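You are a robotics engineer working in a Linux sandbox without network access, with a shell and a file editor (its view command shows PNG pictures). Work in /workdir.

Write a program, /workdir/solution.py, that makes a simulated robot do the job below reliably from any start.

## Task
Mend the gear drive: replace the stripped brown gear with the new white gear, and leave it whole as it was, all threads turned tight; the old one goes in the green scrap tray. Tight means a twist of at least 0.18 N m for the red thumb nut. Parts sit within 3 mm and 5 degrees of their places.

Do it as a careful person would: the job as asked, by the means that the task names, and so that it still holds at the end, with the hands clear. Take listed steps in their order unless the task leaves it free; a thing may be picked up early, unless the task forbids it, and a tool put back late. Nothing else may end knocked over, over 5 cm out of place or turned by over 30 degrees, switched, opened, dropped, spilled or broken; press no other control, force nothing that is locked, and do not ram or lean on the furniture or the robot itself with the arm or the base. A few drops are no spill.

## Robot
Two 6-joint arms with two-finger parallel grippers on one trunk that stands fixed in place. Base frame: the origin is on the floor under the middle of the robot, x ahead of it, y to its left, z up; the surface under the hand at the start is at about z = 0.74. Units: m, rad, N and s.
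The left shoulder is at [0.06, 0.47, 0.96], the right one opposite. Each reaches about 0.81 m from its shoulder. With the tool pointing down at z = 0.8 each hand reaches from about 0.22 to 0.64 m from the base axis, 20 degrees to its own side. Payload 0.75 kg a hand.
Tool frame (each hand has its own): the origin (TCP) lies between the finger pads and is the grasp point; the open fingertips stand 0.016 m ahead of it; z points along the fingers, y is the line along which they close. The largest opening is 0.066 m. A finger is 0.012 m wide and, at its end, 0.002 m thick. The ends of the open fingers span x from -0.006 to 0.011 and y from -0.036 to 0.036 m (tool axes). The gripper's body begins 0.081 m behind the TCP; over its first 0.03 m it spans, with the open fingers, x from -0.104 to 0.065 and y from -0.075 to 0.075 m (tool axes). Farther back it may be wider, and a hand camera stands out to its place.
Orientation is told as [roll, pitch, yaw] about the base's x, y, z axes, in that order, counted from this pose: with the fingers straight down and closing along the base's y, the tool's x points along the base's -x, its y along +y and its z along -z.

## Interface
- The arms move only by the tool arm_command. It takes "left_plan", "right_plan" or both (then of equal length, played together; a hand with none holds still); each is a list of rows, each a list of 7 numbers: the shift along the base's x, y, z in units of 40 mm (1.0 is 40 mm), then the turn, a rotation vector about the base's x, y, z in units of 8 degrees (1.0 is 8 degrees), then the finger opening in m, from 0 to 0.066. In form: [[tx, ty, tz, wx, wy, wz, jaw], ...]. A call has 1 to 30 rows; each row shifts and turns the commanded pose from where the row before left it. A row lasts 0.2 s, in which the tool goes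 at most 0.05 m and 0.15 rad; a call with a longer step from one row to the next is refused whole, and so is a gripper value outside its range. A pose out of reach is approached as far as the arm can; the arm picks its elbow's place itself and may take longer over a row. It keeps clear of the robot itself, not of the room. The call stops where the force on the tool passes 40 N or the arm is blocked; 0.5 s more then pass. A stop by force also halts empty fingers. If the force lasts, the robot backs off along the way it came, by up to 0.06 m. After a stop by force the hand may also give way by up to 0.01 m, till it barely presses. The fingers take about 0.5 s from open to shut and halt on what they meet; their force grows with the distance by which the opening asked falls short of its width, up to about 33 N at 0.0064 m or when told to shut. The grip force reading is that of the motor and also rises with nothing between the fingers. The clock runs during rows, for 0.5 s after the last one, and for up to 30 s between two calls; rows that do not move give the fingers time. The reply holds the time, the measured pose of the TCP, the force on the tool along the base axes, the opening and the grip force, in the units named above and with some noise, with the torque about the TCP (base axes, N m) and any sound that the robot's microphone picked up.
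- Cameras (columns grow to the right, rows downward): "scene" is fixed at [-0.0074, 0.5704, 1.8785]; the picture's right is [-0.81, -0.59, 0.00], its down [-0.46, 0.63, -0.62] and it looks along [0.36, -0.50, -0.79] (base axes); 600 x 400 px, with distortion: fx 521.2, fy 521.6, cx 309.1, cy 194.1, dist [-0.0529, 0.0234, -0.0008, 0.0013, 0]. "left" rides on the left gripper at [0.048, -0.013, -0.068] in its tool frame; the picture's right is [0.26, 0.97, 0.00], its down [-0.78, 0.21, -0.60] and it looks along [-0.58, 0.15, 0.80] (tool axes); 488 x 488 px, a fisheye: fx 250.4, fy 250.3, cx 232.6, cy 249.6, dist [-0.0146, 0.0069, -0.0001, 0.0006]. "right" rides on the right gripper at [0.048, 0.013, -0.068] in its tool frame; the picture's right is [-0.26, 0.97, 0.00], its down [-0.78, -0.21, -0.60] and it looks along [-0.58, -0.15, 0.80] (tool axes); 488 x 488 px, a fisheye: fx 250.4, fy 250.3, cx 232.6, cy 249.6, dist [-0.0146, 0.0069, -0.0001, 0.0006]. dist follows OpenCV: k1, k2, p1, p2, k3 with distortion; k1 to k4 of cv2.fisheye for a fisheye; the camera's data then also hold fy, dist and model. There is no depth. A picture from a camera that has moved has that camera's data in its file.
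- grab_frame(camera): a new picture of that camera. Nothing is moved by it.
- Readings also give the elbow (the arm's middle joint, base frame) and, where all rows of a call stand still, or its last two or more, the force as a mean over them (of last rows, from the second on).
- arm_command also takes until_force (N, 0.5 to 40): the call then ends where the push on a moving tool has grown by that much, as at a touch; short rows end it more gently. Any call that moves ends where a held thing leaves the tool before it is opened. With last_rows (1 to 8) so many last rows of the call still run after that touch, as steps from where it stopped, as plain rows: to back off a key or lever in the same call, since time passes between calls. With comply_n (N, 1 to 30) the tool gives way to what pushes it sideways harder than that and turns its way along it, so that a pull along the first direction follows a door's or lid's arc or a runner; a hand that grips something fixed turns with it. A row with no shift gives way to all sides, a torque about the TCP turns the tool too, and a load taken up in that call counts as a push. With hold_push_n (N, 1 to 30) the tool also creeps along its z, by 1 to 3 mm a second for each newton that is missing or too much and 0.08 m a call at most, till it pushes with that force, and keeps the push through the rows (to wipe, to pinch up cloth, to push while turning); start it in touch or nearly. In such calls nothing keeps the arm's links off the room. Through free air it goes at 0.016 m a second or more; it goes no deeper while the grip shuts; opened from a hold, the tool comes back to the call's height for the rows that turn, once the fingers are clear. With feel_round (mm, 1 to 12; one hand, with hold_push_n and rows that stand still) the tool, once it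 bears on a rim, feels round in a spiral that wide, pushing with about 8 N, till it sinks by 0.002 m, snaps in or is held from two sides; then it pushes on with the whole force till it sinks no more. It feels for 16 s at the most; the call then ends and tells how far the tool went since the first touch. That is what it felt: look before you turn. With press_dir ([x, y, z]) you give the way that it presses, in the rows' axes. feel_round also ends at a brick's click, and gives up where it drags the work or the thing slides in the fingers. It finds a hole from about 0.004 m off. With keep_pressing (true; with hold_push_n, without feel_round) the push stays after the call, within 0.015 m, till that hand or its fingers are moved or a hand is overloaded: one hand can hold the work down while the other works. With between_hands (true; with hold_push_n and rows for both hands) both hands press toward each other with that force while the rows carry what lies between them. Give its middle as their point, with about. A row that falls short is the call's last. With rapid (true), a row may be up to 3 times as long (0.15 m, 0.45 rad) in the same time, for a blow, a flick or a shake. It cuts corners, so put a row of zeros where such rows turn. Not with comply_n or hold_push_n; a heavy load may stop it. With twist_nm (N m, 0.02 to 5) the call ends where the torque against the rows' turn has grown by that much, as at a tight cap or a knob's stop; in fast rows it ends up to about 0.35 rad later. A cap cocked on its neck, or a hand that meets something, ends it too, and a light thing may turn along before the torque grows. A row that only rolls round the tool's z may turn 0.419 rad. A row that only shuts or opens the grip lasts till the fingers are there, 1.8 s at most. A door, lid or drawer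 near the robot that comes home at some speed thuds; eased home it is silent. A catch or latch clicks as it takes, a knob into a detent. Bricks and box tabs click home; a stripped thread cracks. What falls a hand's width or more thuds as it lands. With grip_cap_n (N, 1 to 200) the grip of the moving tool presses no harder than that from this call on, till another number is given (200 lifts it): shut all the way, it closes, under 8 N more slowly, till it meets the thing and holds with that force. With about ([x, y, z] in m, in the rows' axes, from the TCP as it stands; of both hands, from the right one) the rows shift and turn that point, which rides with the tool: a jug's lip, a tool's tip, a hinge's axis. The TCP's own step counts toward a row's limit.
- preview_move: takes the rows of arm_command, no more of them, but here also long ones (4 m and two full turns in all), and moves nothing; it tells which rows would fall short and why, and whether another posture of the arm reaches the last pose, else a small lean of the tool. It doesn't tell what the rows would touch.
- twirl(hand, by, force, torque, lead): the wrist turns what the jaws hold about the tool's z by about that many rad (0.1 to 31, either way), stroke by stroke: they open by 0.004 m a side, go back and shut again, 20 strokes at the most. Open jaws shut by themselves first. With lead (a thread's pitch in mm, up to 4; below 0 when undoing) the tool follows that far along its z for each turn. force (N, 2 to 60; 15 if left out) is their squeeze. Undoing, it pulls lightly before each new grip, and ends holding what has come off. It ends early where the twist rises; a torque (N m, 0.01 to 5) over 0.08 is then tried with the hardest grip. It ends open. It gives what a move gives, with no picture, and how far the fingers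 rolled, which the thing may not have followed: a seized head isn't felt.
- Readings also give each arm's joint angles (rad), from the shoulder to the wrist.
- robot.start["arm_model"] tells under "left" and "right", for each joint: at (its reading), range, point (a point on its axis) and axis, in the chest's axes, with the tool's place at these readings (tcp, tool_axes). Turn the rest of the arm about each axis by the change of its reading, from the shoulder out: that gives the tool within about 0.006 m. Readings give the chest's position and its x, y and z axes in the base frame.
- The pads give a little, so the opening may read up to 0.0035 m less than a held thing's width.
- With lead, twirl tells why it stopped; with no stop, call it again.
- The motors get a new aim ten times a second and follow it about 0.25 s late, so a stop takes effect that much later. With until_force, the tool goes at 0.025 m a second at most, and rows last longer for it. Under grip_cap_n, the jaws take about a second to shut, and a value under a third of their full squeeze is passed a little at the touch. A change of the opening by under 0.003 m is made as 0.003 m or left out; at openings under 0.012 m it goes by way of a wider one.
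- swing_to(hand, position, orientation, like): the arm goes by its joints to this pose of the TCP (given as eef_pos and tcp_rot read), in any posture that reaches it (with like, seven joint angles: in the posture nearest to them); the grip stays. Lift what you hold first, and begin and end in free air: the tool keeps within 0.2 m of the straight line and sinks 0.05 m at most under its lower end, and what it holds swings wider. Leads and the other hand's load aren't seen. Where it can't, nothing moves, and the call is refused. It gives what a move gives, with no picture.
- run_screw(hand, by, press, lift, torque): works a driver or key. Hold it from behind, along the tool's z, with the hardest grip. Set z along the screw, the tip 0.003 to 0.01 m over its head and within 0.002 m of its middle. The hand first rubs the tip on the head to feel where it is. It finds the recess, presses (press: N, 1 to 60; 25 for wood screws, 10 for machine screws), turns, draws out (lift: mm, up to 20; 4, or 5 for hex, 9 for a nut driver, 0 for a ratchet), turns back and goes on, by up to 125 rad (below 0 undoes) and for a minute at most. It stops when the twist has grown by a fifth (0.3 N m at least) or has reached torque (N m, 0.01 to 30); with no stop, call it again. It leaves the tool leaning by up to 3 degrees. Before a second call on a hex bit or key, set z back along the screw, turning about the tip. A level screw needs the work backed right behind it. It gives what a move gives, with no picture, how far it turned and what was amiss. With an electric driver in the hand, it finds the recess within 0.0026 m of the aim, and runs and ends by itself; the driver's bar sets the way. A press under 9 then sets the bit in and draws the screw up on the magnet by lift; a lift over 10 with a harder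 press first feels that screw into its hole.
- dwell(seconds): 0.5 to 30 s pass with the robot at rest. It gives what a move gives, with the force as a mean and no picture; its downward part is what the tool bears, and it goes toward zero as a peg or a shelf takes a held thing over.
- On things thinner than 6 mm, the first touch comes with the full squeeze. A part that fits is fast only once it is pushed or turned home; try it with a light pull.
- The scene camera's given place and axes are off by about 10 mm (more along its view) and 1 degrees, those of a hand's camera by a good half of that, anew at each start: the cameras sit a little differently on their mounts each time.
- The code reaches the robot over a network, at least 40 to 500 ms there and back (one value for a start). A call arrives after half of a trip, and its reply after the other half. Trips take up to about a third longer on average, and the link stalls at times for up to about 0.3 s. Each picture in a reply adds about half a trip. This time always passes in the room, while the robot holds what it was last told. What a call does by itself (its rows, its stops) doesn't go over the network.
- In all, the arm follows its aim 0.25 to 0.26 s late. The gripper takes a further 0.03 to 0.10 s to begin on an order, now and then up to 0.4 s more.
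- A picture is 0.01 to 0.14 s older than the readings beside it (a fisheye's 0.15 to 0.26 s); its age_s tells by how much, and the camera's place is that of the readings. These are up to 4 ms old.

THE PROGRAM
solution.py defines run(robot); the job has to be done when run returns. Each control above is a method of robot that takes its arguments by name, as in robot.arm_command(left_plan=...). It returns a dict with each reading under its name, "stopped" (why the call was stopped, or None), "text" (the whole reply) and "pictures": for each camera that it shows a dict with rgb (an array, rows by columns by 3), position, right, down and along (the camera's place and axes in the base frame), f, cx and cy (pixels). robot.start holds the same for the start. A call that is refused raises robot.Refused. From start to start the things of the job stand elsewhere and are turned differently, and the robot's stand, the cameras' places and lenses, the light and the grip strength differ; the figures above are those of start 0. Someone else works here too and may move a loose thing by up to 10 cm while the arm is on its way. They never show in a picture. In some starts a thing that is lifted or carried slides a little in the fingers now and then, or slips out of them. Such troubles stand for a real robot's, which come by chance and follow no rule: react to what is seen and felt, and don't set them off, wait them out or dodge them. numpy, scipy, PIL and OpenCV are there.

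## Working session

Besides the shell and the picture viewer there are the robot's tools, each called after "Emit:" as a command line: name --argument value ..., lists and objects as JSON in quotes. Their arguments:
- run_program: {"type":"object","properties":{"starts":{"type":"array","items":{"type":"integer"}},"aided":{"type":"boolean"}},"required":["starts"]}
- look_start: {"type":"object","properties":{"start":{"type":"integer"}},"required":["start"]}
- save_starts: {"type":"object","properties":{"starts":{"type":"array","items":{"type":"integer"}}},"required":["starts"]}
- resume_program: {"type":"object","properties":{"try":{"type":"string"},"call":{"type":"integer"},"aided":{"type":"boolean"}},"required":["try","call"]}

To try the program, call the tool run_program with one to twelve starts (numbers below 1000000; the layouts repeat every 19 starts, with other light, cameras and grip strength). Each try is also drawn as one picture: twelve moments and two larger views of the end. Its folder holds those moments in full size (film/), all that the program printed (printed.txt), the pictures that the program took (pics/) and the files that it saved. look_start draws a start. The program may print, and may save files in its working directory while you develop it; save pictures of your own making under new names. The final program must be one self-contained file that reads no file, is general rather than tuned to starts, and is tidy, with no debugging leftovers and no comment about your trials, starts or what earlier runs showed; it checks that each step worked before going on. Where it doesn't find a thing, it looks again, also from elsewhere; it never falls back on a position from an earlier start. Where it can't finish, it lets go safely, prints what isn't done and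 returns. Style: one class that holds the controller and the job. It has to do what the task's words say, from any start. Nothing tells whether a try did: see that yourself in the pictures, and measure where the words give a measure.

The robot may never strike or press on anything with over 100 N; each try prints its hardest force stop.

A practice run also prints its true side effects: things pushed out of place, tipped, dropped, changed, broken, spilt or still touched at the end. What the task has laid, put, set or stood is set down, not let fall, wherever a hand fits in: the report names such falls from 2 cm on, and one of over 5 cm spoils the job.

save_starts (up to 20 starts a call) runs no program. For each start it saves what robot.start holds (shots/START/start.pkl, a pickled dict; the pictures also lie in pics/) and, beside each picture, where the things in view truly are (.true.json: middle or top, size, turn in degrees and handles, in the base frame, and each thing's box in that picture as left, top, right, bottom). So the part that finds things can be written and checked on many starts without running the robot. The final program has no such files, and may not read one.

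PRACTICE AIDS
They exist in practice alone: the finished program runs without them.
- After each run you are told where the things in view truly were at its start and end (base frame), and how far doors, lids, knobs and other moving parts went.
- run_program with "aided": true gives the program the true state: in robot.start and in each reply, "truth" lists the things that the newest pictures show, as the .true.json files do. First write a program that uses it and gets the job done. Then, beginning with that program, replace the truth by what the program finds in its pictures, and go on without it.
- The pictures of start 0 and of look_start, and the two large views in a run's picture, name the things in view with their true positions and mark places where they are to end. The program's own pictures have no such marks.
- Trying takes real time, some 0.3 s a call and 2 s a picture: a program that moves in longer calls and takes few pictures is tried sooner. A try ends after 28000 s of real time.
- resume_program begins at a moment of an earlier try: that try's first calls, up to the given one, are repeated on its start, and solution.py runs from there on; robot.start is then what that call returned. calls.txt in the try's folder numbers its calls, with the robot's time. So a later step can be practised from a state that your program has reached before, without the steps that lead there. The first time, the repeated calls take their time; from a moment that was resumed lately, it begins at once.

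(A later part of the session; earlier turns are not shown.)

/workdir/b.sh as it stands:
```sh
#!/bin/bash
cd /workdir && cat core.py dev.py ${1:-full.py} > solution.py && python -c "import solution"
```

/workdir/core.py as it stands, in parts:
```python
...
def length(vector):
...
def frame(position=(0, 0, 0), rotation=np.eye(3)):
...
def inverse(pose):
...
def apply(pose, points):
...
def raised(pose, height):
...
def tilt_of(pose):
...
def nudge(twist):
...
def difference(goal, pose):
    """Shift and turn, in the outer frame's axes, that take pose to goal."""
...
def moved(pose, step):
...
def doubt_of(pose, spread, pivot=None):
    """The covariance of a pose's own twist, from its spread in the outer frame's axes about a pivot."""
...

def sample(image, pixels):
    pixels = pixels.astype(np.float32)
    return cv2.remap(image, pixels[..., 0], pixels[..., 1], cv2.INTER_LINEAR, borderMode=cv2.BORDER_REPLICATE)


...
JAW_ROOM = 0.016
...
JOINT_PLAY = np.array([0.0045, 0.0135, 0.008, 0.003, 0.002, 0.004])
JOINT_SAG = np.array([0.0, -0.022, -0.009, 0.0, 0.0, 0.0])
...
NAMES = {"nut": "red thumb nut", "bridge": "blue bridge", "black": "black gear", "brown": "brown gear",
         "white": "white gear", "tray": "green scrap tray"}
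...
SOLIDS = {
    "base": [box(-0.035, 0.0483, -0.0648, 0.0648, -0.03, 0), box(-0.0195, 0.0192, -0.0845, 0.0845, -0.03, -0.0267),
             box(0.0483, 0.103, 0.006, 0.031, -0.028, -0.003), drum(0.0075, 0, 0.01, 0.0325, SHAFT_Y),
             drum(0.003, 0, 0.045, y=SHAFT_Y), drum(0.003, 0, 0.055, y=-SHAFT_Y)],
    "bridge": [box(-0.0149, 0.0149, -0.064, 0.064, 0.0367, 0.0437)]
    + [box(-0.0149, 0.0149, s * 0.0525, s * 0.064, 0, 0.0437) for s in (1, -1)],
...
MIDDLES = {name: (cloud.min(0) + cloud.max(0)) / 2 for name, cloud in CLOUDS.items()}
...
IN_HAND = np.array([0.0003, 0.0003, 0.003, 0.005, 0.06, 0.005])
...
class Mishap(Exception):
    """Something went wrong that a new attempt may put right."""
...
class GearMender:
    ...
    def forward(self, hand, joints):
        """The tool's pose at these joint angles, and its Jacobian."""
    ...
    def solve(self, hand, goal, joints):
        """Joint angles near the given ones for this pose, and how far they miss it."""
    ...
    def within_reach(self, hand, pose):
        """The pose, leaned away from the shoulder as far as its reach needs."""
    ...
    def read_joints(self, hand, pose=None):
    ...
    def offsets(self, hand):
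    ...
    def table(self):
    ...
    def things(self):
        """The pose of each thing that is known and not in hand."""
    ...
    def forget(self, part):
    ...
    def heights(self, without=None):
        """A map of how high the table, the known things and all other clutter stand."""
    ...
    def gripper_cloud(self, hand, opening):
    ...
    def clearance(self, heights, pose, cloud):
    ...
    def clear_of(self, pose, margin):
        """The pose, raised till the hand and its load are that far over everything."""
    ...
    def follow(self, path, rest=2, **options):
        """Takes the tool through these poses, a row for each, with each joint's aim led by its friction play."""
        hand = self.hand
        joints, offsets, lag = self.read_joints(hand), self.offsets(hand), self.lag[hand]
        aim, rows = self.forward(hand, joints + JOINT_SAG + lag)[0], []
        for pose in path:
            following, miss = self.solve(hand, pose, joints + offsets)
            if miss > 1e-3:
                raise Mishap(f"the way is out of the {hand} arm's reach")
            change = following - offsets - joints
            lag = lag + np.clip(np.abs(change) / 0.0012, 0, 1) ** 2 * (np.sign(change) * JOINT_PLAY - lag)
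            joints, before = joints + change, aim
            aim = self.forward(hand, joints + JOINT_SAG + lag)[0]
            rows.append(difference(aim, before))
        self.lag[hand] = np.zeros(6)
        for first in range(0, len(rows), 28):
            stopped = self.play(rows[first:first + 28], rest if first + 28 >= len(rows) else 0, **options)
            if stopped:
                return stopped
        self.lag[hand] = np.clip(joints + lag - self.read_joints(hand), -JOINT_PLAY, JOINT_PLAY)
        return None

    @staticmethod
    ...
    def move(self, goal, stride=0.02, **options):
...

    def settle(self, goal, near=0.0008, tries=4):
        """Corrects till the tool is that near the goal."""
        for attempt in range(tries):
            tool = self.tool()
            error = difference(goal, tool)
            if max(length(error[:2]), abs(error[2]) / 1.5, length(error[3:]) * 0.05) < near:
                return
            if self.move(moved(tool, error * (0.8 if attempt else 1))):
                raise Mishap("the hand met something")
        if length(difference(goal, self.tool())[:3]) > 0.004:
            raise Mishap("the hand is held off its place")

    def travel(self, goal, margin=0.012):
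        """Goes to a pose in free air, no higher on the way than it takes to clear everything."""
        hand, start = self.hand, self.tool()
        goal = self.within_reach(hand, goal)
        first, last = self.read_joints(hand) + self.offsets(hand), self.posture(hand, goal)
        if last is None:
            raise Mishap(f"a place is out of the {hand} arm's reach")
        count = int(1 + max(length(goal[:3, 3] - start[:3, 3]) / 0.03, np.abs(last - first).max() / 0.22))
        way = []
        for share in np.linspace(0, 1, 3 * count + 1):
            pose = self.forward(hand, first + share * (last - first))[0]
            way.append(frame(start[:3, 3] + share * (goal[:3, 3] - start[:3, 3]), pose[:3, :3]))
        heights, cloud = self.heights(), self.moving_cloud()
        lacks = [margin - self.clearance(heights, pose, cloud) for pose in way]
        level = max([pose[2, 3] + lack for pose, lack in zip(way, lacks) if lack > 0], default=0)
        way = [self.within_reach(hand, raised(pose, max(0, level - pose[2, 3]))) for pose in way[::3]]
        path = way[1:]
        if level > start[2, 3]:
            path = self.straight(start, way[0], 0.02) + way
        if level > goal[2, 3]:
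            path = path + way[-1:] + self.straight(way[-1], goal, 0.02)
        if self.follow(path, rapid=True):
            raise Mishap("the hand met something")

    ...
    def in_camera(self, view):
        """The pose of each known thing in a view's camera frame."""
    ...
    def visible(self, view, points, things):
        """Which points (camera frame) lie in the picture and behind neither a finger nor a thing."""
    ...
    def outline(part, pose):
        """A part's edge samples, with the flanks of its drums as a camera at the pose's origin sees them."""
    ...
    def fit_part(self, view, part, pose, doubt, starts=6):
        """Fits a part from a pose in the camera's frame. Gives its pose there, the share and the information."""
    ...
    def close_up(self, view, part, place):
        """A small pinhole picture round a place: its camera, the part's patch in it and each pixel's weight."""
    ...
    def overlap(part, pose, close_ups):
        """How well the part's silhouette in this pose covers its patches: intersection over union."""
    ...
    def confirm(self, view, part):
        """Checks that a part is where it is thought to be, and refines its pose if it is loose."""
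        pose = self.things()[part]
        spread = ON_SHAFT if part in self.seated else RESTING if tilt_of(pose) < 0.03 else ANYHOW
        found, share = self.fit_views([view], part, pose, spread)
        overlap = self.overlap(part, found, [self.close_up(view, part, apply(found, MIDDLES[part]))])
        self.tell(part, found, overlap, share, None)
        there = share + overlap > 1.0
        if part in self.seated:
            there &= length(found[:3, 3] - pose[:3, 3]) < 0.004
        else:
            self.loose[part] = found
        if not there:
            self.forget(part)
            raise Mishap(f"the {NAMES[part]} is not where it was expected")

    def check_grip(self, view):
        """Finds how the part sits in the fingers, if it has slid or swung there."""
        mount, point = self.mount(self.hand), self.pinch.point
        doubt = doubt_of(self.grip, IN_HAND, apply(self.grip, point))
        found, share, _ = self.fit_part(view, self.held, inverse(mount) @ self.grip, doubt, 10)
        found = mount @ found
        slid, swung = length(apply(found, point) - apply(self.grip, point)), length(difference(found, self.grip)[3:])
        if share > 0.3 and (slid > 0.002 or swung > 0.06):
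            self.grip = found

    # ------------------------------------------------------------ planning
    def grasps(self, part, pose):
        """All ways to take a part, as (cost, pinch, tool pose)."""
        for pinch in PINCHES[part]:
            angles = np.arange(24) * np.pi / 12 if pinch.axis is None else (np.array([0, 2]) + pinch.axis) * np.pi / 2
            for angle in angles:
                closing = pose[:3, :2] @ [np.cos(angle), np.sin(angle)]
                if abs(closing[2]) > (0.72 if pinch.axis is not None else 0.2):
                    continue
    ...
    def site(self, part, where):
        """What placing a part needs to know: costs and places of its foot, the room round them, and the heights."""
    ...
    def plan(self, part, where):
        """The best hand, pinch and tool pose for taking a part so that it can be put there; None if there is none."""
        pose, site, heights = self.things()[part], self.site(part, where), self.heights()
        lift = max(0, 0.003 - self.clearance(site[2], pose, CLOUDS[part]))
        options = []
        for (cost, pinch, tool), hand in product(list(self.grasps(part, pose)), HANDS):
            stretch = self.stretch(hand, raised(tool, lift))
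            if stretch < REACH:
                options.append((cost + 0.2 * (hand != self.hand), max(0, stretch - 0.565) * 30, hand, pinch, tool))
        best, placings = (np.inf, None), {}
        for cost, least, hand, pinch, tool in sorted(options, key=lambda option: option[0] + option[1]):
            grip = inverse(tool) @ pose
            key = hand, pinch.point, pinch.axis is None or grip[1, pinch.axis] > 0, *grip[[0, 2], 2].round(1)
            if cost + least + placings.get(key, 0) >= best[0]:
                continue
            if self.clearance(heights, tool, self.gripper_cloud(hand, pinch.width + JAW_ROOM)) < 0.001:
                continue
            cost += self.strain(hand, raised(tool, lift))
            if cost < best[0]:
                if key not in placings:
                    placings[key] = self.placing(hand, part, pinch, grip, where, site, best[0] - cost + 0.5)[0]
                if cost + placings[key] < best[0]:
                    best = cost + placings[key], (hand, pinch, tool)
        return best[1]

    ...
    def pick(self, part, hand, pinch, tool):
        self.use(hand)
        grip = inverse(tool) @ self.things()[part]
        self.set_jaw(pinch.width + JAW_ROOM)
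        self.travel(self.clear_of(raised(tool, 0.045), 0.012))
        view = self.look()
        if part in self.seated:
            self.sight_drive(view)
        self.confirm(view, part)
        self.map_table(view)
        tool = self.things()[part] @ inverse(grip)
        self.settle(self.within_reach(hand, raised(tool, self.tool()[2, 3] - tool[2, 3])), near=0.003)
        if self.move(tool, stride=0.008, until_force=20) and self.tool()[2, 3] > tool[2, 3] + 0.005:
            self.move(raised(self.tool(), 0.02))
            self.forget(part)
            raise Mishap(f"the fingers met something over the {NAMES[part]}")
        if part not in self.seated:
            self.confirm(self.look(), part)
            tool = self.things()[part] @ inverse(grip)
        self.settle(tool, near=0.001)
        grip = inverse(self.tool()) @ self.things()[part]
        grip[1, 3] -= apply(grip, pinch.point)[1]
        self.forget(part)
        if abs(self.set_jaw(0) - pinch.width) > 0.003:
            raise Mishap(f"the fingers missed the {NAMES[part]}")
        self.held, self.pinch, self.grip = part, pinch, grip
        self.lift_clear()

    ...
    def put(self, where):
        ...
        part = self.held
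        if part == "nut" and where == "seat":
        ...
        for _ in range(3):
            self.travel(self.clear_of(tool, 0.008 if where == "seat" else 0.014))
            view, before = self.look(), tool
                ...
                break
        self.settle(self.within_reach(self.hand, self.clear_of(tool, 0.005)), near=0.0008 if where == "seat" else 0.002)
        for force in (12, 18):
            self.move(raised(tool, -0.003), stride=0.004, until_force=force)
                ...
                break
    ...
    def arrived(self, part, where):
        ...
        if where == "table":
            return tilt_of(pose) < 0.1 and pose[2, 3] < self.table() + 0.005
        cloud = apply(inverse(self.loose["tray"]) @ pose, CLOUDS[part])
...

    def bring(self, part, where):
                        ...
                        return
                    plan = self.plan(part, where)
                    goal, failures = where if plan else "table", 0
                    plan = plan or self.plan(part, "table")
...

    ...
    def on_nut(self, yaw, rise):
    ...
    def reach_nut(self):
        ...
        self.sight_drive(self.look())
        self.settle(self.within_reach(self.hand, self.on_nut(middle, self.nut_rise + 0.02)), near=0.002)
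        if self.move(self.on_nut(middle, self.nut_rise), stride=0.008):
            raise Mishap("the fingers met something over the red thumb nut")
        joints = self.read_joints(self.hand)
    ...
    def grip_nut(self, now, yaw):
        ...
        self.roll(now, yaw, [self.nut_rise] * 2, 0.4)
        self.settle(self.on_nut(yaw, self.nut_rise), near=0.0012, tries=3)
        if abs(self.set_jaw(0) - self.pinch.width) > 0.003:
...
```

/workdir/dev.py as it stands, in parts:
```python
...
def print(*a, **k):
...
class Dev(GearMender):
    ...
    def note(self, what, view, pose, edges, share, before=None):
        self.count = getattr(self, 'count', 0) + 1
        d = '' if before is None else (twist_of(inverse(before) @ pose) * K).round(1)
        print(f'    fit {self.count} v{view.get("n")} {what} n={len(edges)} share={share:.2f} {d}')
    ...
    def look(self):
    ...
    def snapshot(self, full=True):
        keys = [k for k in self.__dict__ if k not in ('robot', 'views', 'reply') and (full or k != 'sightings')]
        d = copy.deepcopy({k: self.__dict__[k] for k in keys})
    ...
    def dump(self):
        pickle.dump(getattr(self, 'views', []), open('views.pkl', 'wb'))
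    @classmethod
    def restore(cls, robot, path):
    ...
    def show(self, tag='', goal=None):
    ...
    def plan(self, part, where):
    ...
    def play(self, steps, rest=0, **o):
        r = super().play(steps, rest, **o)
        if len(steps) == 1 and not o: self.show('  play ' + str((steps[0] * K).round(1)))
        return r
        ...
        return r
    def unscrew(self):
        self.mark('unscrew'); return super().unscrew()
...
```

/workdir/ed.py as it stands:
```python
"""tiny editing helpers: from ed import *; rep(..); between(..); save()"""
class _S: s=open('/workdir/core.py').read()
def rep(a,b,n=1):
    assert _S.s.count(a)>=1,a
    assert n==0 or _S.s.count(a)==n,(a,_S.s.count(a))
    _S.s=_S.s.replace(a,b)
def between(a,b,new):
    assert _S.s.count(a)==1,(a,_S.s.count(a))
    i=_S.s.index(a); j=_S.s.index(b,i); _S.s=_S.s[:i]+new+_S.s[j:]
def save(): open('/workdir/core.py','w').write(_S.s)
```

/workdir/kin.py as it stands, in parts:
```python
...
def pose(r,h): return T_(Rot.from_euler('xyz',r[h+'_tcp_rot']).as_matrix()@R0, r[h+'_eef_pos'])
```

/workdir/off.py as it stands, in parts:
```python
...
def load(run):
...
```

Emit:
resume_program --try "014_start4" --call 164 --aided true

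```text
start 4: the program ran to its end; ended at 363 s after 62 calls; force stops 0; side effects: none; picture: runs/015_start4/film.png
truly, at the start (base frame, m): new white gear middle [0.293, -0.083, 0.756], turned -46.0 degrees; black output gear middle [0.424, -0.109, 0.787], turned -90.0 degrees; blue bridge middle [0.424, -0.09, 0.791], turned -90.0 degrees; red thumb nut middle [0.424, -0.109, 0.821], turned -90.0 degrees; stripped brown gear middle [0.424, -0.071, 0.786], turned -90.0 degrees; scrap tray top [0.603, -0.028, 0.744], turned -112.0 degrees; base servo middle [0.469, -0.35, 0.763], turned -90.0 degrees; red magnet coil middle [0.469, -0.245, 0.766], turned 90.0 degrees; shoulder servo middle [0.569, -0.3, 0.766], turned -90.0 degrees; brass thumb nut middle [0.449, -0.455, 0.748], turned 90.0 degrees; grey turntable middle [0.569, -0.385, 0.75], turned -90.0 degrees; brass thumb nut middle [0.449, -0.52, 0.748], turned 90.0 degrees; dark grey sock middle [0.502, 0.205, 0.744], its own corners (two of the hem, then the upper outer ends) [[0.363, 0.25, 0.745], [0.491, 0.14, 0.745], [0.654, 0.204, 0.746], [0.63, 0.256, 0.747]], the middle of its top edge [0.474, 0.212, 0.741], 100% lying open; green scrap tray middle [0.603, -0.028, 0.752], turned -112.0 degrees; dark grey sock middle [0.502, 0.315, 0.744], its own corners (two of the hem, then the upper outer ends) [[0.363, 0.36, 0.745], [0.491, 0.25, 0.745], [0.654, 0.314, 0.746], [0.63, 0.366, 0.747]], the middle of its top edge [0.474, 0.322, 0.741], 100% lying open; yellow link middle [0.449, -0.666, 0.758], turned -90.0 degrees
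truly, at the end (base frame, m): new white gear middle [0.424, -0.071, 0.786], turned -40.0 degrees; black output gear middle [0.351, -0.226, 0.76], turned -84.0 degrees; blue bridge middle [0.531, -0.175, 0.761], turned -105.0 degrees; red thumb nut middle [0.339, -0.144, 0.748], turned -174.0 degrees; stripped brown gear middle [0.591, -0.031, 0.76], turned -120.0 degrees; scrap tray top [0.603, -0.028, 0.744], turned -112.0 degrees; red magnet coil middle [0.469, -0.245, 0.766], turned 90.0 degrees; base servo middle [0.469, -0.35, 0.763], turned -90.0 degrees; shoulder servo middle [0.569, -0.3, 0.766], turned -90.0 degrees; brass thumb nut middle [0.449, -0.455, 0.748], turned 90.0 degrees; purple screen cloth middle [0.461, 0.526, 0.74], its own corners [[0.338, 0.652, 0.741], [0.334, 0.413, 0.742], [0.575, 0.406, 0.741], [0.58, 0.644, 0.741]], 100% lying open; grey turntable middle [0.569, -0.385, 0.75], turned -90.0 degrees; dark grey sock middle [0.502, 0.315, 0.744], its own corners (two of the hem, then the upper outer ends) [[0.363, 0.36, 0.745], [0.491, 0.25, 0.745], [0.654, 0.314, 0.746], [0.63, 0.366, 0.747]], the middle of its top edge [0.474, 0.322, 0.741], 100% lying open; green scrap tray middle [0.603, -0.028, 0.752], turned -112.0 degrees; dark grey sock middle [0.502, 0.205, 0.744], its own corners (two of the hem, then the upper outer ends) [[0.363, 0.25, 0.745], [0.491, 0.14, 0.745], [0.654, 0.204, 0.746], [0.63, 0.256, 0.747]], the middle of its top edge [0.474, 0.212, 0.741], 100% lying open
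The black gear did not go all the way down; trying again.
The black gear did not go all the way down; trying again.
The black gear is not where it was expected; trying again.
Traceback (most recent call last):
  File "solution.py", line 1558, in guarded
    try: job()
         ~~~^^
  File "solution.py", line 1565, in job
    m.bring(part, where)
    ~~~~~~~^^^^^^^^^^^^^
  File "solution.py", line 1542, in bring
    print('==', part, where); self.mark(f'{part}_{where}'); super().bring(part, where)
                                                            ~~~~~~~~~~~~~^^^^^^^^^^^^^
  File "solution.py", line 1332, in bring
    raise Unfinished(f"the {NAMES[part]} lies where the fingers can't get at it")
<run_path>.Unfinished: the black gear lies where the fingers can't get at it
```

```bash
cd /workdir; grep -v "    fit" runs/015_start4/log.txt | cut -c1-150 | head -60; python sheet.py 015_start4 all 60,40,420,360 0.9 5
```

```text
== white seat
MARK white_seat t 276.2
  plan white->seat 0.1s ('right', (0, 0, 0.02), 'z', array([-0.,  0., -1.]), 'y', array([-0.8,  0.6,  0. ]), 0.454)
   = white mid [ 0.2914 -0.0843  0.7524] tilt 0 iou 0.96 share 0.64  T [0.293, -0.083, 0.756] -46.0 0
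     play [-0.3 -0.8 12.3  0.8 -0.1 -0.4] t 281.9 right [-128.2    9.8   53.2]  F [5.8, 8.9, -2.5] Mz 0.13 g 0.0352 0.1
   = white mid [ 0.2913 -0.0838  0.7526] tilt 0 iou 0.96 share 0.60  T [0.293, -0.083, 0.756] -46.0 0
     play [ 2.4  2.3  0.3 -0.3 -0.1  0.5] t 286.9 right [-129.1    8.3   -3.8]  F [-5.2, -8.3, 3.7] Mz -0.04 g 0.0352 0.1
     play [ 2.7  6.1 13.1  1.7 -0.8 -0.6] t 288.0 right [-129.1   10.2   -2.3]  F [-0.4, 0.9, -5.7] Mz 0.05 g 0.0352 0.1
     play [ 1.1  0.5  1.2  0.1 -0.3  0.3] t 289.2 right [-128.    11.1   -1.6]  F [-0.3, -0.8, -3.7] Mz 0.07 g 0.0352 0.1
   shut t 290.6 right [-126.8   12.    -0.2]  F [1.6, 0.8, 0.5] Mz 0.09 g 0.0182 32.8
  aim seat [ 0.4213 -0.0732  0.7667] tilt 0 z [-0.   -0.01 -1.  ] grip [ 3.5 -0.   9.3] pitch -0.4
  aim seat [ 0.4213 -0.0732  0.7667] tilt 0 z [-0.   -0.01 -1.  ] grip [ 3.5 -0.   9.3] pitch -0.4
     play [0.9 2.5 0.1 0.4 0.1 0.4] t 297.1 right [-1.2 19.7 75.4]  F [-10.1, -9.9, -0.6] Mz -0.11 g 0.0182 32.9
     play [ 2.4  4.3 16.1  1.3 -1.6 -0.1] t 298.2 right [ 0.7 19.8 76.2]  F [-1.0, -0.9, -4.9] Mz 0.02 g 0.0182 33.3
     play [ 0.1  2.1  2.6  0.4 -0.3 -0. ] t 299.4 right [ 3.3 22.  79.7]  F [2.3, 2.0, -4.4] Mz 0.09 g 0.0182 32.6
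     play [-3.3 -1.5 -3.1 -0.4  0.7 -0.1] t 300.6 right [ 2.  22.2 80. ]  F [8.6, 7.4, -2.9] Mz 0.02 g 0.0182 33.0
   open t 306.5 right [ 2.3 22.7 28.9]  F [-0.1, 0.7, -0.2] Mz -0.01 g 0.0352 0.0
   = white mid [ 0.421  -0.0738  0.7855] tilt 0 iou 0.96 share 0.61  T [0.424, -0.071, 0.786] -40.0 0
== black seat
MARK black_seat t 308.5
  plan black->seat 0.0s ('right', (0, 0, 0.031), 'z', array([-0.,  0., -1.]), 'y', array([-0.7 ,  0.72,  0.  ]), 0.39)
   = black mid [ 0.354  -0.2224  0.7568] tilt 3 iou 0.92 share 0.70  T [0.358, -0.22, 0.757] -90.0 0
   = black mid [ 0.3536 -0.2222  0.7571] tilt 2 iou 0.91 share 0.53  T [0.358, -0.22, 0.757] -90.0 0
     play [-1.5 -0.2  8.5  1.6 -1.   0.1] t 317.0 right [ -65.  -126.5   15.2]  F [5.6, 4.2, -4.9] Mz -0.04 g 0.0352 0.0
   shut t 318.0 right [ -64.7 -126.3   15.3]  F [7.0, 4.5, -0.2] Mz 0.05 g 0.0194 33.3
     play [ 4.5  3.8 10.5  0.6 -0.7  0. ] t 319.1 right [ -65.  -125.7   22.6]  F [-2.3, -0.7, -4.5] Mz -0.04 g 0.0194 32.6
  aim seat [ 0.4214 -0.1106  0.7667] tilt 0 z [ 0.02  0.03 -1.  ] grip [ 4.1  0.  11.4] pitch 2.1
  aim seat [ 0.4214 -0.1106  0.7667] tilt 0 z [ 0.02  0.03 -1.  ] grip [ 4.1  0.  11.4] pitch 2.1
     play [ 5.2 -0.1 -1.3  0.3 -0.  -0.1] t 324.3 right [  0.1 -18.2  98.6]  F [-9.1, -7.6, 0.7] Mz -0.08 g 0.0194 32.9
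     play [ 3.2  2.7 15.4  1.5 -1.4  0.3] t 325.5 right [  1.7 -16.6 101. ]  F [-2.0, -1.8, -4.0] Mz -0.07 g 0.0194 32.8
     play [ 0.2 -0.2  0.5  0.2 -0.1  0.1] t 326.6 right [  1.9 -16.5 101.4]  F [-1.3, -1.3, -4.4] Mz -0.09 g 0.0194 33.1
     play [-0.9 -1.2 -1.3 -0.1  0.1  0.1] t 327.8 right [  2.4 -15.9 101.5]  F [3.7, 5.8, -2.1] Mz -0.09 g 0.0194 33.4
   STOP t 329.9 stopped in row 5 (right hand): the force on the tool changed by as much as was asked; the commanded pose now l
   STOP t 332.2 stopped in row 7 (right hand): the force on the tool changed by as much as was asked; the commanded pose now l
The black gear did not go all the way down; trying again.
     play [-1.  -0.9 10.  -0.1  0.2  0. ] t 334.8 right [  8.7  -9.3 114. ]  F [0.9, 0.8, -5.1] Mz 0.03 g 0.0194 32.9
  aim seat [ 0.4214 -0.1106  0.7667] tilt 0 z [ 0.02  0.03 -1.  ] grip [ 4.1  0.  11.4] pitch 2.1
  aim seat [ 0.4214 -0.1106  0.7667] tilt 0 z [ 0.02  0.03 -1.  ] grip [ 4.1  0.  11.4] pitch 2.1
     play [-0.6  0.2 -5.4  0.   0.4  0.3] t 337.7 right [  2.2 -15.9 102.9]  F [2.1, 0.9, 2.4] Mz 0.0 g 0.0194 32.8
   STOP t 339.7 stopped in row 7 (right hand): the force on the tool changed by as much as was asked; the commanded pose now l
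   STOP t 341.7 stopped in row 5 (right hand): the force on the tool changed by as much as was asked; the commanded pose now l
The black gear did not go all the way down; trying again.
     play [-0.4 -0.4 10.   0.   0.   0. ] t 344.4 right [  1.  -17.  112.3]  F [0.7, -0.4, -5.2] Mz 0.02 g 0.0194 33.7
  aim table [ 0.3525 -0.2225  0.7367] tilt 0 z [ 0.02  0.03 -1.  ] grip [ 4.1  0.  11.4] pitch 2.1
  aim table [ 0.3525 -0.2225  0.7367] tilt 0 z [ 0.02  0.03 -1.  ] grip [ 4.1  0.  11.4] pitch 2.1
     play [ -1.2  -2.3 -14.3  -0.6   0.5  -0.4] t 349.2 right [ -67.1 -128.6   17. ]  F [1.2, 1.0, 2.3] Mz 0.05 g 0.0194 33.3
   STOP t 350.5 stopped in row 4 (right hand): the force on the tool changed by as much as was asked; the commanded pose now l
   open t 351.5 right [ -67.1 -129.4   13.7]  F [0.3, 0.0, -0.8] Mz 0.03 g 0.0364 0.1
   = black mid [ 0.3485 -0.2264  0.7542] tilt 0 iou 0.76 share 0.24  T [0.351, -0.226, 0.76] -84.0 37
  plan black->seat 0.1s ('right', (0, 0, 0.031), 'z', array([-0.,  0., -1.]), 'y', array([-0.71,  0.71,  0.  ]), 0.381)
   = black mid [ 0.3481 -0.226   0.7542] tilt 0 iou 0.76 share 0.24  T [0.351, -0.226, 0.76] -84.0 37
The black gear is not where it was expected; trying again.
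     play [ 1.8  1.6 19.6  0.9 -1.   0. ] t 356.2 right [ -70.8 -131.7   65.9]  F [-0.8, -0.5, -5.8] Mz -0.02 g 0.0364 0.0
   = black mid [ 0.3467 -0.2293  0.759 ] tilt 141 iou 0.91 share 0.63 merit 1.53 T [0.351, -0.226, 0.76] -84.0 37
   = black mid [ 0.347  -0.229   0.7598] tilt 39 iou 0.91 share 0.69 merit 1.61 T [0.351, -0.226, 0.76] -84.0 37
   = black mid [ 0.3449 -0.231   0.7541] tilt 115 iou 0.88 share 0.36 merit 1.09 T [0.351, -0.226, 0.76] -84.0 37
   = black mid [ 0.3438 -0.2323  0.7587] tilt 67 iou 0.88 share 0.39 merit 1.21 T [0.351, -0.226, 0.76] -84.0 37
   = black mid [ 0.3442 -0.2319  0.7556] tilt 65 iou 0.87 share 0.38 merit 1.13 T [0.351, -0.226, 0.76] -84.0 37
   = black mid [ 0.3447 -0.2312  0.7546] tilt 116 iou 0.87 share 0.38 merit 1.11 T [0.351, -0.226, 0.76] -84.0 37
   = black mid [ 0.3475 -0.2288  0.7585] tilt 38 iou 0.91 share 0.69 merit 1.61 T [0.351, -0.226, 0.76] -84.0 37
14 views
```

View /workdir/v/a.png

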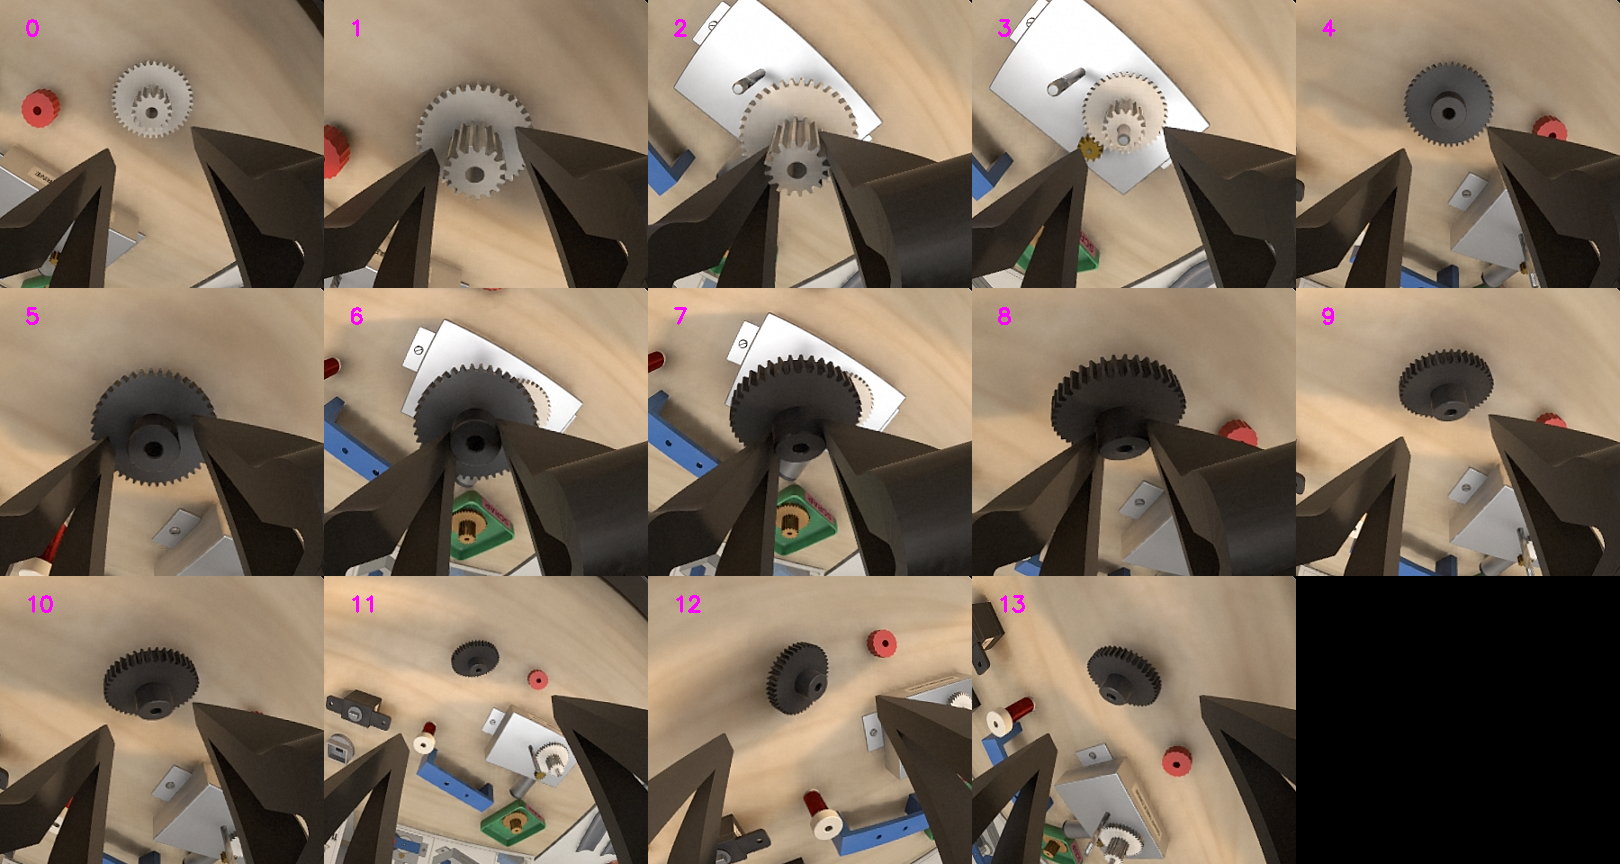

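```bash
cd /workdir && python - <<'E'
from ed import *
between('''        """Finds how the part sits in the fingers, if it has slid or swung there."""''','''    # ------------------------------------------------------------ planning''','''        """Finds how the part sits in the fingers, if it has slid or swung there."""
        part, point, mount, tool = self.held, self.pinch.point, self.mount(self.hand), self.tool(view)
        pivot, results = frame(apply(self.grip, point)), []
        close_ups = [self.close_up(view, part, apply(tool @ self.grip, MIDDLES[part]))]
        for swing in (0, 0.2, -0.2, 0.4, -0.4, 0.6, -0.6, 0.8, -0.8):
            start = pivot @ nudge(np.array([0, 0, 0, 0, swing, 0])) @ inverse(pivot) @ self.grip
            doubt = doubt_of(start, IN_HAND + [0.002 * (swing != 0), 0, 0, 0, 0, 0], pivot[:3, 3])
            found, share, _ = self.fit_part(view, part, inverse(mount) @ start, doubt, 6)
            merit = share + self.overlap(part, tool @ mount @ found, close_ups) + 0.12 * (swing == 0)
            results.append((merit, mount @ found))
        merit, found = max(results, key=lambda result: result[0])
        slid, swung = length(apply(found, point) - pivot[:3, 3]), length(difference(found, self.grip)[3:])
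        self.tell_grip(results, slid, swung)
        if merit > 1.0 and (slid > 0.002 or swung > 0.06):
            self.grip = found

''')
rep("there = share + overlap > 1.0","there = share > 0.35 and share + overlap > 1.15")
rep('''def sample(image, pixels):''','''def inside(part, points, margin):
    """Whether any of the points, given in the part's frame, lies within margin of it."""
    return any(((points @ body.planes[:, :3].T + body.planes[:, 3]).max(1) < margin).any() for body in SOLIDS[part])


def sample(image, pixels):''')
rep('''        pose, site, heights = self.things()[part], self.site(part, where), self.heights()
''','''        pose, site, heights = self.things()[part], self.site(part, where), self.heights(part)
''')
rep('''            if self.clearance(heights, tool, self.gripper_cloud(hand, pinch.width + JAW_ROOM)) < 0.001:
                continue
''','''            gripper = self.gripper_cloud(hand, pinch.width + JAW_ROOM)
            if self.clearance(heights, tool, gripper) < 0.001 or any(
                    inside(part, apply(inverse(pose) @ raised(tool, height), gripper), 0.0005)
                    for height in (0, 0.005, 0.01, 0.02, 0.03)):
                continue
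''')
save()
d=open('dev.py').read()
d=d.replace("    def unscrew(self):","""    def tell_grip(self, results, slid, swung):
        print('   grip merits', np.round([r[0] for r in results], 2), 'slid %.1f swung %.1f' % (slid * 1e3, swung * 57.3))
    def check_grip(self, view):
        self.quiet = True; super().check_grip(view); self.quiet = False
        P = inverse(self.mount(self.hand)) @ self.grip; E = self.outline(self.held, P)
        self.note('held', view, P, E[self.visible(view, apply(P, E[:, :3]), self.in_camera(view))], 0)
    def follow(self, path, rest=2, **o):
        h = self.hand; q0 = self.read_joints(h); lag0 = self.lag[h].copy(); q = q0; Q = []
        for p in path: q = self.solve(h, p, q + self.offsets(h))[0] - self.offsets(h); Q.append(q)
        n = len(getattr(self, 'sent', [])); r = super().follow(path, rest, **o)
        self.moves = getattr(self, 'moves', []); self.moves.append(dict(h=h, q0=q0, lag0=lag0, Q=np.array(Q), q1=self.read_joints(h), stop=r, o=o, t=self.reply['time_s'], held=self.held, jaw=self.jaw[h], F=self.reply[h + '_force']))
        return r
    def unscrew(self):""")
d=d.replace("        self.count = getattr(self, 'count', 0) + 1\n","        if getattr(self, 'quiet', False): return\n        self.count = getattr(self, 'count', 0) + 1\n")
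d=d.replace("('robot', 'views', 'reply')","('robot', 'views', 'reply', 'moves')")
d=d.replace("open('views.pkl', 'wb'))","open('views.pkl', 'wb')); pickle.dump(getattr(self, 'moves', []), open('moves.pkl', 'wb'))")
d=d.replace("        if len(steps) == 1 and not o: self.show(","        if len(steps) == 1 and not o and self.jaw[self.hand] == 0 and not self.held: self.show(")
open('dev.py','w').write(d)
E
cat > t14.py <<'E'
from off import *
V=load('015_start4')
for i in (2,6,7,8):
    m,v=V[i]; t=time.time(); m.check_grip(v); print('  grip',(apply(m.grip,m.pinch.point)*1e3).round(1),'pitch %.1f' % np.degrees(np.arctan2(-m.grip[0, 2], -m.grip[2, 2])),time.time()-t)
m=Dev.restore(None,'runs/015_start4/mark_end.pkl')
print(m.loose['black'])
for w in ('seat','table'): m.plan('black',w)
E
python t14.py; head -5 runs/015_start4/calls.txt | cut -c1-300; ls runs/015_start4
```

```text
   grip merits [1.56 1.56 1.56 1.43 1.39 1.28 1.21 1.28 0.67] slid 4.0 swung 0.5
    fit 57 v2 held n=100 share=0.00 
  grip [6.  0.2 6.2] pitch 0.1 0.55509352684021
   grip merits [1.61 1.44 1.47 1.12 1.3  1.09 1.28 1.08 0.74] slid 0.4 swung 1.0
    fit 61 v6 held n=99 share=0.00 
  grip [ 4.1  0.  11.4] pitch 2.1 0.5113065242767334
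   grip merits [1.28 1.45 1.12 1.49 0.85 1.47 0.78 1.26 0.63] slid 1.3 swung 24.9
    fit 62 v7 held n=92 share=0.00 
  grip [ 2.9 -0.  10.7] pitch 27.0 0.5112268924713135
   grip merits [1.25 1.15 1.08 1.47 0.98 1.49 0.82 1.4  0.56] slid 1.4 swung 33.8
    fit 63 v8 held n=96 share=0.00 
  grip [ 3.2  0.  10.3] pitch 35.8 0.5115454196929932
[[ 0.4597 -0.7693  0.4436  0.3392]
 [ 0.6337  0.6341  0.4431 -0.2367]
 [-0.6222  0.0775  0.779   0.7461]
 [ 0.      0.      0.      1.    ]]
  plan black->seat 0.4s ('right', (0, 0, 0.031), 'z', array([-0.18, -0.11, -0.98]), 'y', array([-0.77,  0.63,  0.08]), 0.431)
  plan black->table 3.4s ('right', (0, 0, 0.031), 'z', array([-0.06,  0.05, -1.  ]), 'y', array([-0.77,  0.63,  0.08]), 0.39)
1 2.4 s arm_command
2 4.2 s arm_command
3 4.2 s grab_frame
4 6.3 s arm_command
5 6.3 s grab_frame
calls.txt
film
film.png
fits
log.txt
mark_black_seat.pkl
mark_end.pkl
mark_white_seat.pkl
pics
printed.txt
solution.py
views.pkl
```

```bash
cd /workdir && python - <<'E'
from ed import *
between('''            merit = share + self.overlap(part, tool @ mount @ found, close_ups) + 0.12 * (swing == 0)''','''        merit, found = max(results''','''            if swing == 0 or length(difference(mount @ found, self.grip)[3:]) > 0.15:
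                merit = share + self.overlap(part, tool @ mount @ found, close_ups) + 0.08 * (swing == 0)
                results.append((merit, mount @ found))
''')
rep('''        self.lag[hand] = np.clip(joints + lag - self.read_joints(hand), -JOINT_PLAY, JOINT_PLAY)
        return None
''','''        reached = self.read_joints(hand)
        self.lag[hand] = np.where((reached - start) * lag > 0.002 * JOINT_PLAY, lag,
                                  np.clip(joints + lag - reached, -JOINT_PLAY, JOINT_PLAY))
        return None
''')
rep('''        aim, rows = self.forward(hand, joints + JOINT_SAG + lag)[0], []
''','''        start, aim, rows = joints, self.forward(hand, joints + JOINT_SAG + lag)[0], []
''')
between("    def settle(self","    def travel(",'''    def settle(self, goal, near, tries=3):
        """Corrects till the tool is that near the goal; twice as much is allowed in height."""
        for _ in range(tries):
            tool = self.tool()
            error = difference(goal, tool)
            error[2] *= abs(error[2]) > 2 * near
            if max(length(error[:3]), length(error[3:]) * 0.05) < near:
                return
            if self.move(moved(tool, 0.8 * error)):
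                raise Mishap("the hand met something")
        if length(difference(goal, self.tool())[:3]) > 0.005:
            raise Mishap("the hand is held off its place")

    def descend(self, goal, heights, **options):
        """Comes down on a pose in stages. The joints keep their direction, so each stage mends the last one's error."""
        for height in heights:
            if self.tool()[2, 3] > goal[2, 3] + height + 0.001:
                if self.move(self.within_reach(self.hand, raised(goal, height)), stride=0.008, **options):
                    return False
        return True

''')
between("        self.settle(self.within_reach(hand, raised(tool, self.tool()[2, 3] - tool[2, 3])), near=0.003)","        self.settle(tool, near=0.001)",'''        self.descend(tool, (0.03, 0.018))
        if part not in self.seated:
            self.confirm(self.look(), part)
            tool = self.things()[part] @ inverse(grip)
        if not self.descend(tool, (0.009, 0.004, 0), until_force=20) and self.tool()[2, 3] > tool[2, 3] + 0.004:
            self.forget(part)
            raise Mishap(f"the fingers met something over the {NAMES[part]}")
''')
rep("        self.settle(tool, near=0.001)\n","        self.settle(tool, near=0.0015)\n")
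rep('''self.travel(self.clear_of(tool, 0.008 if where == "seat" else 0.014))''','''self.travel(self.clear_of(tool, 0.02))''')
rep('''        self.settle(self.within_reach(self.hand, self.clear_of(tool, 0.005)), near=0.0008 if where == "seat" else 0.002)
''','''        hover = self.within_reach(self.hand, self.clear_of(tool, 0.003))
        self.descend(hover, (0.011, 0.005, 0) if where == "seat" else (0.008, 0))
        self.settle(hover, near=0.001 if where == "seat" else 0.003)
''')
rep('''        self.settle(self.within_reach(self.hand, self.on_nut(middle, self.nut_rise + 0.02)), near=0.002)
        if self.move(self.on_nut(middle, self.nut_rise), stride=0.008):
''','''        if not self.descend(self.on_nut(middle, self.nut_rise), (0.02, 0.008, 0)):
''')
rep("near=0.0012, tries=3)","near=0.0012)")
rep("                    plan = self.plan(part, where)\n","                    plan = None if where == \"seat\" and tilt_of(self.things()[part]) > 0.03 else self.plan(part, where)\n")
rep("return tilt_of(pose) < 0.1 and pose[2, 3] < self.table() + 0.005","return tilt_of(pose) < 0.03 and pose[2, 3] < self.table() + 0.005")
save()
d=open('dev.py').read()
d=d.replace("    def unscrew(self):","""    def settle(self, goal, near, tries=3):
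        e0 = difference(goal, self.tool()); t0 = self.reply['time_s']; super().settle(goal, near, tries)
        print('     settle', (e0 * K).round(1), '->', (difference(goal, self.tool()) * K).round(1)[:3], '%.1fs' % (self.reply['time_s'] - t0))
    def unscrew(self):""")
open('dev.py','w').write(d)
E
./b.sh
```

```text
(no output)
```

Emit:
run_program --starts '[4,1,12]' --aided true

```text
start 4: the program ran to its end; ended at 471 s after 276 calls; force stops 0; side effects: none; picture: runs/016_start4/film.png
truly, at the start (base frame, m): new white gear middle [0.293, -0.083, 0.756], turned -46.0 degrees; black output gear middle [0.424, -0.109, 0.787], turned -90.0 degrees; blue bridge middle [0.424, -0.09, 0.791], turned -90.0 degrees; red thumb nut middle [0.424, -0.109, 0.821], turned -90.0 degrees; stripped brown gear middle [0.424, -0.071, 0.786], turned -90.0 degrees; scrap tray top [0.603, -0.028, 0.744], turned -112.0 degrees; base servo middle [0.469, -0.35, 0.763], turned -90.0 degrees; red magnet coil middle [0.469, -0.245, 0.766], turned 90.0 degrees; shoulder servo middle [0.569, -0.3, 0.766], turned -90.0 degrees; brass thumb nut middle [0.449, -0.455, 0.748], turned 90.0 degrees; grey turntable middle [0.569, -0.385, 0.75], turned -90.0 degrees; brass thumb nut middle [0.449, -0.52, 0.748], turned 90.0 degrees; dark grey sock middle [0.502, 0.205, 0.744], its own corners (two of the hem, then the upper outer ends) [[0.363, 0.25, 0.745], [0.491, 0.14, 0.745], [0.654, 0.204, 0.746], [0.63, 0.256, 0.747]], the middle of its top edge [0.474, 0.212, 0.741], 100% lying open; green scrap tray middle [0.603, -0.028, 0.752], turned -112.0 degrees; dark grey sock middle [0.502, 0.315, 0.744], its own corners (two of the hem, then the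 upper outer ends) [[0.363, 0.36, 0.745], [0.491, 0.25, 0.745], [0.654, 0.314, 0.746], [0.63, 0.366, 0.747]], the middle of its top edge [0.474, 0.322, 0.741], 100% lying open; yellow link middle [0.449, -0.666, 0.758], turned -90.0 degrees
truly, at the end (base frame, m): new white gear middle [0.424, -0.071, 0.786], turned -57.0 degrees; black output gear middle [0.424, -0.108, 0.787], turned -90.0 degrees; blue bridge middle [0.424, -0.09, 0.791], turned -90.0 degrees; red thumb nut middle [0.424, -0.109, 0.821], turned -127.0 degrees; stripped brown gear middle [0.593, -0.027, 0.76], turned -120.0 degrees; scrap tray top [0.603, -0.028, 0.744], turned -112.0 degrees; base servo middle [0.469, -0.35, 0.763], turned -90.0 degrees; brass thumb nut middle [0.449, -0.455, 0.748], turned 90.0 degrees; red magnet coil middle [0.469, -0.245, 0.766], turned 90.0 degrees; purple screen cloth middle [0.461, 0.526, 0.74], its own corners [[0.338, 0.652, 0.741], [0.334, 0.413, 0.742], [0.575, 0.406, 0.741], [0.58, 0.644, 0.741]], 100% lying open; dark grey sock middle [0.502, 0.315, 0.744], its own corners (two of the hem, then the upper outer ends) [[0.363, 0.36, 0.745], [0.491, 0.25, 0.745], [0.654, 0.314, 0.746], [0.63, 0.366, 0.747]], the middle of its top edge [0.474, 0.322, 0.741], 100% lying open; shoulder servo middle [0.569, -0.3, 0.766], turned -90.0 degrees; grey turntable middle [0.569, -0.385, 0.75], turned -90.0 degrees; dark grey sock middle [0.502, 0.205, 0.744], its own corners (two of the hem, then the upper outer ends) [[0.363, 0.25, 0.745], [0.491, 0.14, 0.745], [0.654, 0.204, 0.746], [0.63, 0.256, 0.747]], the middle of its top edge [0.474, 0.212, 0.741], 100% lying open; yellow link middle [0.449, -0.666, 0.758], turned -90.0 degrees
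The gear drive is mended; the nut is tight at about 0.36 N m.

start 1: the program ran to its end; ended at 524 s after 295 calls; force stops 0; side effects: none; picture: runs/016_start1/film.png
truly, at the start (base frame, m): new white gear middle [0.347, 0.169, 0.756], turned -142.0 degrees; black output gear middle [0.424, -0.009, 0.787], turned -90.0 degrees; blue bridge middle [0.424, 0.01, 0.791], turned -90.0 degrees; red thumb nut middle [0.424, -0.009, 0.821], turned -90.0 degrees; stripped brown gear middle [0.424, 0.029, 0.786], turned -90.0 degrees; scrap tray top [0.556, 0.12, 0.744], turned -115.0 degrees; red magnet coil middle [0.469, -0.145, 0.766], turned 90.0 degrees; base servo middle [0.469, -0.25, 0.763], turned -90.0 degrees; dark grey sock middle [0.502, 0.306, 0.744], its own corners (two of the hem, then the upper outer ends) [[0.363, 0.35, 0.745], [0.491, 0.24, 0.745], [0.654, 0.305, 0.746], [0.63, 0.356, 0.747]], the middle of its top edge [0.474, 0.312, 0.741], 100% lying open; green scrap tray middle [0.556, 0.12, 0.752], turned -115.0 degrees; shoulder servo middle [0.569, -0.2, 0.766], turned -90.0 degrees; dark grey sock middle [0.502, 0.416, 0.744], its own corners (two of the hem, then the upper outer ends) [[0.363, 0.46, 0.745], [0.491, 0.35, 0.745], [0.654, 0.415, 0.746], [0.63, 0.466, 0.747]], the middle of its top edge [0.474, 0.422, 0.741], 100% lying open; brass thumb nut middle [0.449, -0.355, 0.748], turned 90.0 degrees; grey turntable middle [0.569, -0.285, 0.75], turned -90.0 degrees; brass thumb nut middle [0.449, -0.42, 0.748], turned 90.0 degrees; gear drive leaflet middle [0.738, 0.0, 0.873], turned -90.0 degrees
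truly, at the end (base frame, m): new white gear middle [0.424, 0.029, 0.786], turned -129.0 degrees; black output gear middle [0.424, -0.008, 0.787], turned -74.0 degrees; blue bridge middle [0.424, 0.01, 0.791], turned -90.0 degrees; red thumb nut middle [0.424, -0.009, 0.821], turned -126.0 degrees; stripped brown gear middle [0.551, 0.12, 0.76], turned -75.0 degrees; scrap tray top [0.556, 0.12, 0.744], turned -115.0 degrees; brass thumb nut middle [0.449, -0.42, 0.748], turned 90.0 degrees; brass thumb nut middle [0.449, -0.355, 0.748], turned 90.0 degrees; base servo middle [0.469, -0.25, 0.763], turned -90.0 degrees; yellow link middle [0.449, -0.566, 0.758], turned -90.0 degrees; dark grey sock middle [0.502, 0.416, 0.744], its own corners (two of the hem, then the upper outer ends) [[0.363, 0.46, 0.745], [0.491, 0.35, 0.745], [0.654, 0.415, 0.746], [0.63, 0.466, 0.747]], the middle of its top edge [0.474, 0.422, 0.741], 100% lying open; dark grey sock middle [0.502, 0.306, 0.744], its own corners (two of the hem, then the upper outer ends) [[0.363, 0.35, 0.745], [0.491, 0.24, 0.745], [0.654, 0.305, 0.746], [0.63, 0.356, 0.747]], the middle of its top edge [0.474, 0.312, 0.741], 100% lying open; red magnet coil middle [0.469, -0.145, 0.766], turned 90.0 degrees; purple screen cloth middle [0.461, 0.626, 0.74], its own corners [[0.338, 0.752, 0.741], [0.334, 0.513, 0.742], [0.575, 0.506, 0.741], [0.579, 0.745, 0.741]], 100% lying open; grey turntable middle [0.569, -0.285, 0.75], turned -90.0 degrees; shoulder servo middle [0.569, -0.2, 0.766], turned -90.0 degrees
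The gear drive is mended; the nut is tight at about 0.33 N m.

start 12: the program ran to its end; ended at 532 s after 303 calls; force stops 0; side effects: none; picture: runs/016_start12/film.png
truly, at the start (base frame, m): new white gear middle [0.338, 0.193, 0.756], turned -167.0 degrees; black output gear middle [0.424, 0.041, 0.787], turned -90.0 degrees; blue bridge middle [0.424, 0.06, 0.791], turned -90.0 degrees; red thumb nut middle [0.424, 0.041, 0.821], turned -90.0 degrees; stripped brown gear middle [0.424, 0.079, 0.786], turned -90.0 degrees; scrap tray top [0.576, 0.141, 0.744], turned -94.0 degrees; red magnet coil middle [0.469, -0.095, 0.766], turned 90.0 degrees; base servo middle [0.469, -0.2, 0.763], turned -90.0 degrees; shoulder servo middle [0.569, -0.15, 0.766], turned -90.0 degrees; brass thumb nut middle [0.449, -0.305, 0.748], turned 90.0 degrees; grey turntable middle [0.569, -0.235, 0.75], turned -90.0 degrees; brass thumb nut middle [0.449, -0.37, 0.748], turned 90.0 degrees; green scrap tray middle [0.576, 0.141, 0.752], turned -94.0 degrees; dark grey sock middle [0.502, 0.355, 0.744], its own corners (two of the hem, then the upper outer ends) [[0.363, 0.4, 0.745], [0.491, 0.29, 0.745], [0.654, 0.354, 0.746], [0.63, 0.406, 0.747]], the middle of its top edge [0.474, 0.362, 0.741], 100% lying open
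truly, at the end (base frame, m): new white gear middle [0.424, 0.079, 0.786], turned -161.0 degrees; black output gear middle [0.424, 0.041, 0.787], turned -164.0 degrees; blue bridge middle [0.424, 0.06, 0.791], turned -90.0 degrees; red thumb nut middle [0.424, 0.041, 0.821], turned 89.0 degrees; stripped brown gear middle [0.575, 0.141, 0.76], turned -76.0 degrees; scrap tray top [0.576, 0.141, 0.744], turned -94.0 degrees; brass thumb nut middle [0.449, -0.37, 0.748], turned 90.0 degrees; brass thumb nut middle [0.449, -0.305, 0.748], turned 90.0 degrees; yellow link middle [0.449, -0.516, 0.758], turned -90.0 degrees; dark grey sock middle [0.502, 0.355, 0.744], its own corners (two of the hem, then the upper outer ends) [[0.363, 0.4, 0.745], [0.491, 0.29, 0.745], [0.654, 0.354, 0.746], [0.63, 0.406, 0.747]], the middle of its top edge [0.474, 0.362, 0.741], 100% lying open; base servo middle [0.469, -0.2, 0.763], turned -90.0 degrees; grey turntable middle [0.569, -0.235, 0.75], turned -90.0 degrees; red magnet coil middle [0.469, -0.095, 0.766], turned 90.0 degrees; shoulder servo middle [0.569, -0.15, 0.766], turned -90.0 degrees; green scrap tray middle [0.576, 0.141, 0.752], turned -94.0 degrees; drilled wood block middle [0.469, -0.745, 0.765], turned -90.0 degrees
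The black gear left the fingers; trying again.
The gear drive is mended; the nut is tight at about 0.28 N m.
```

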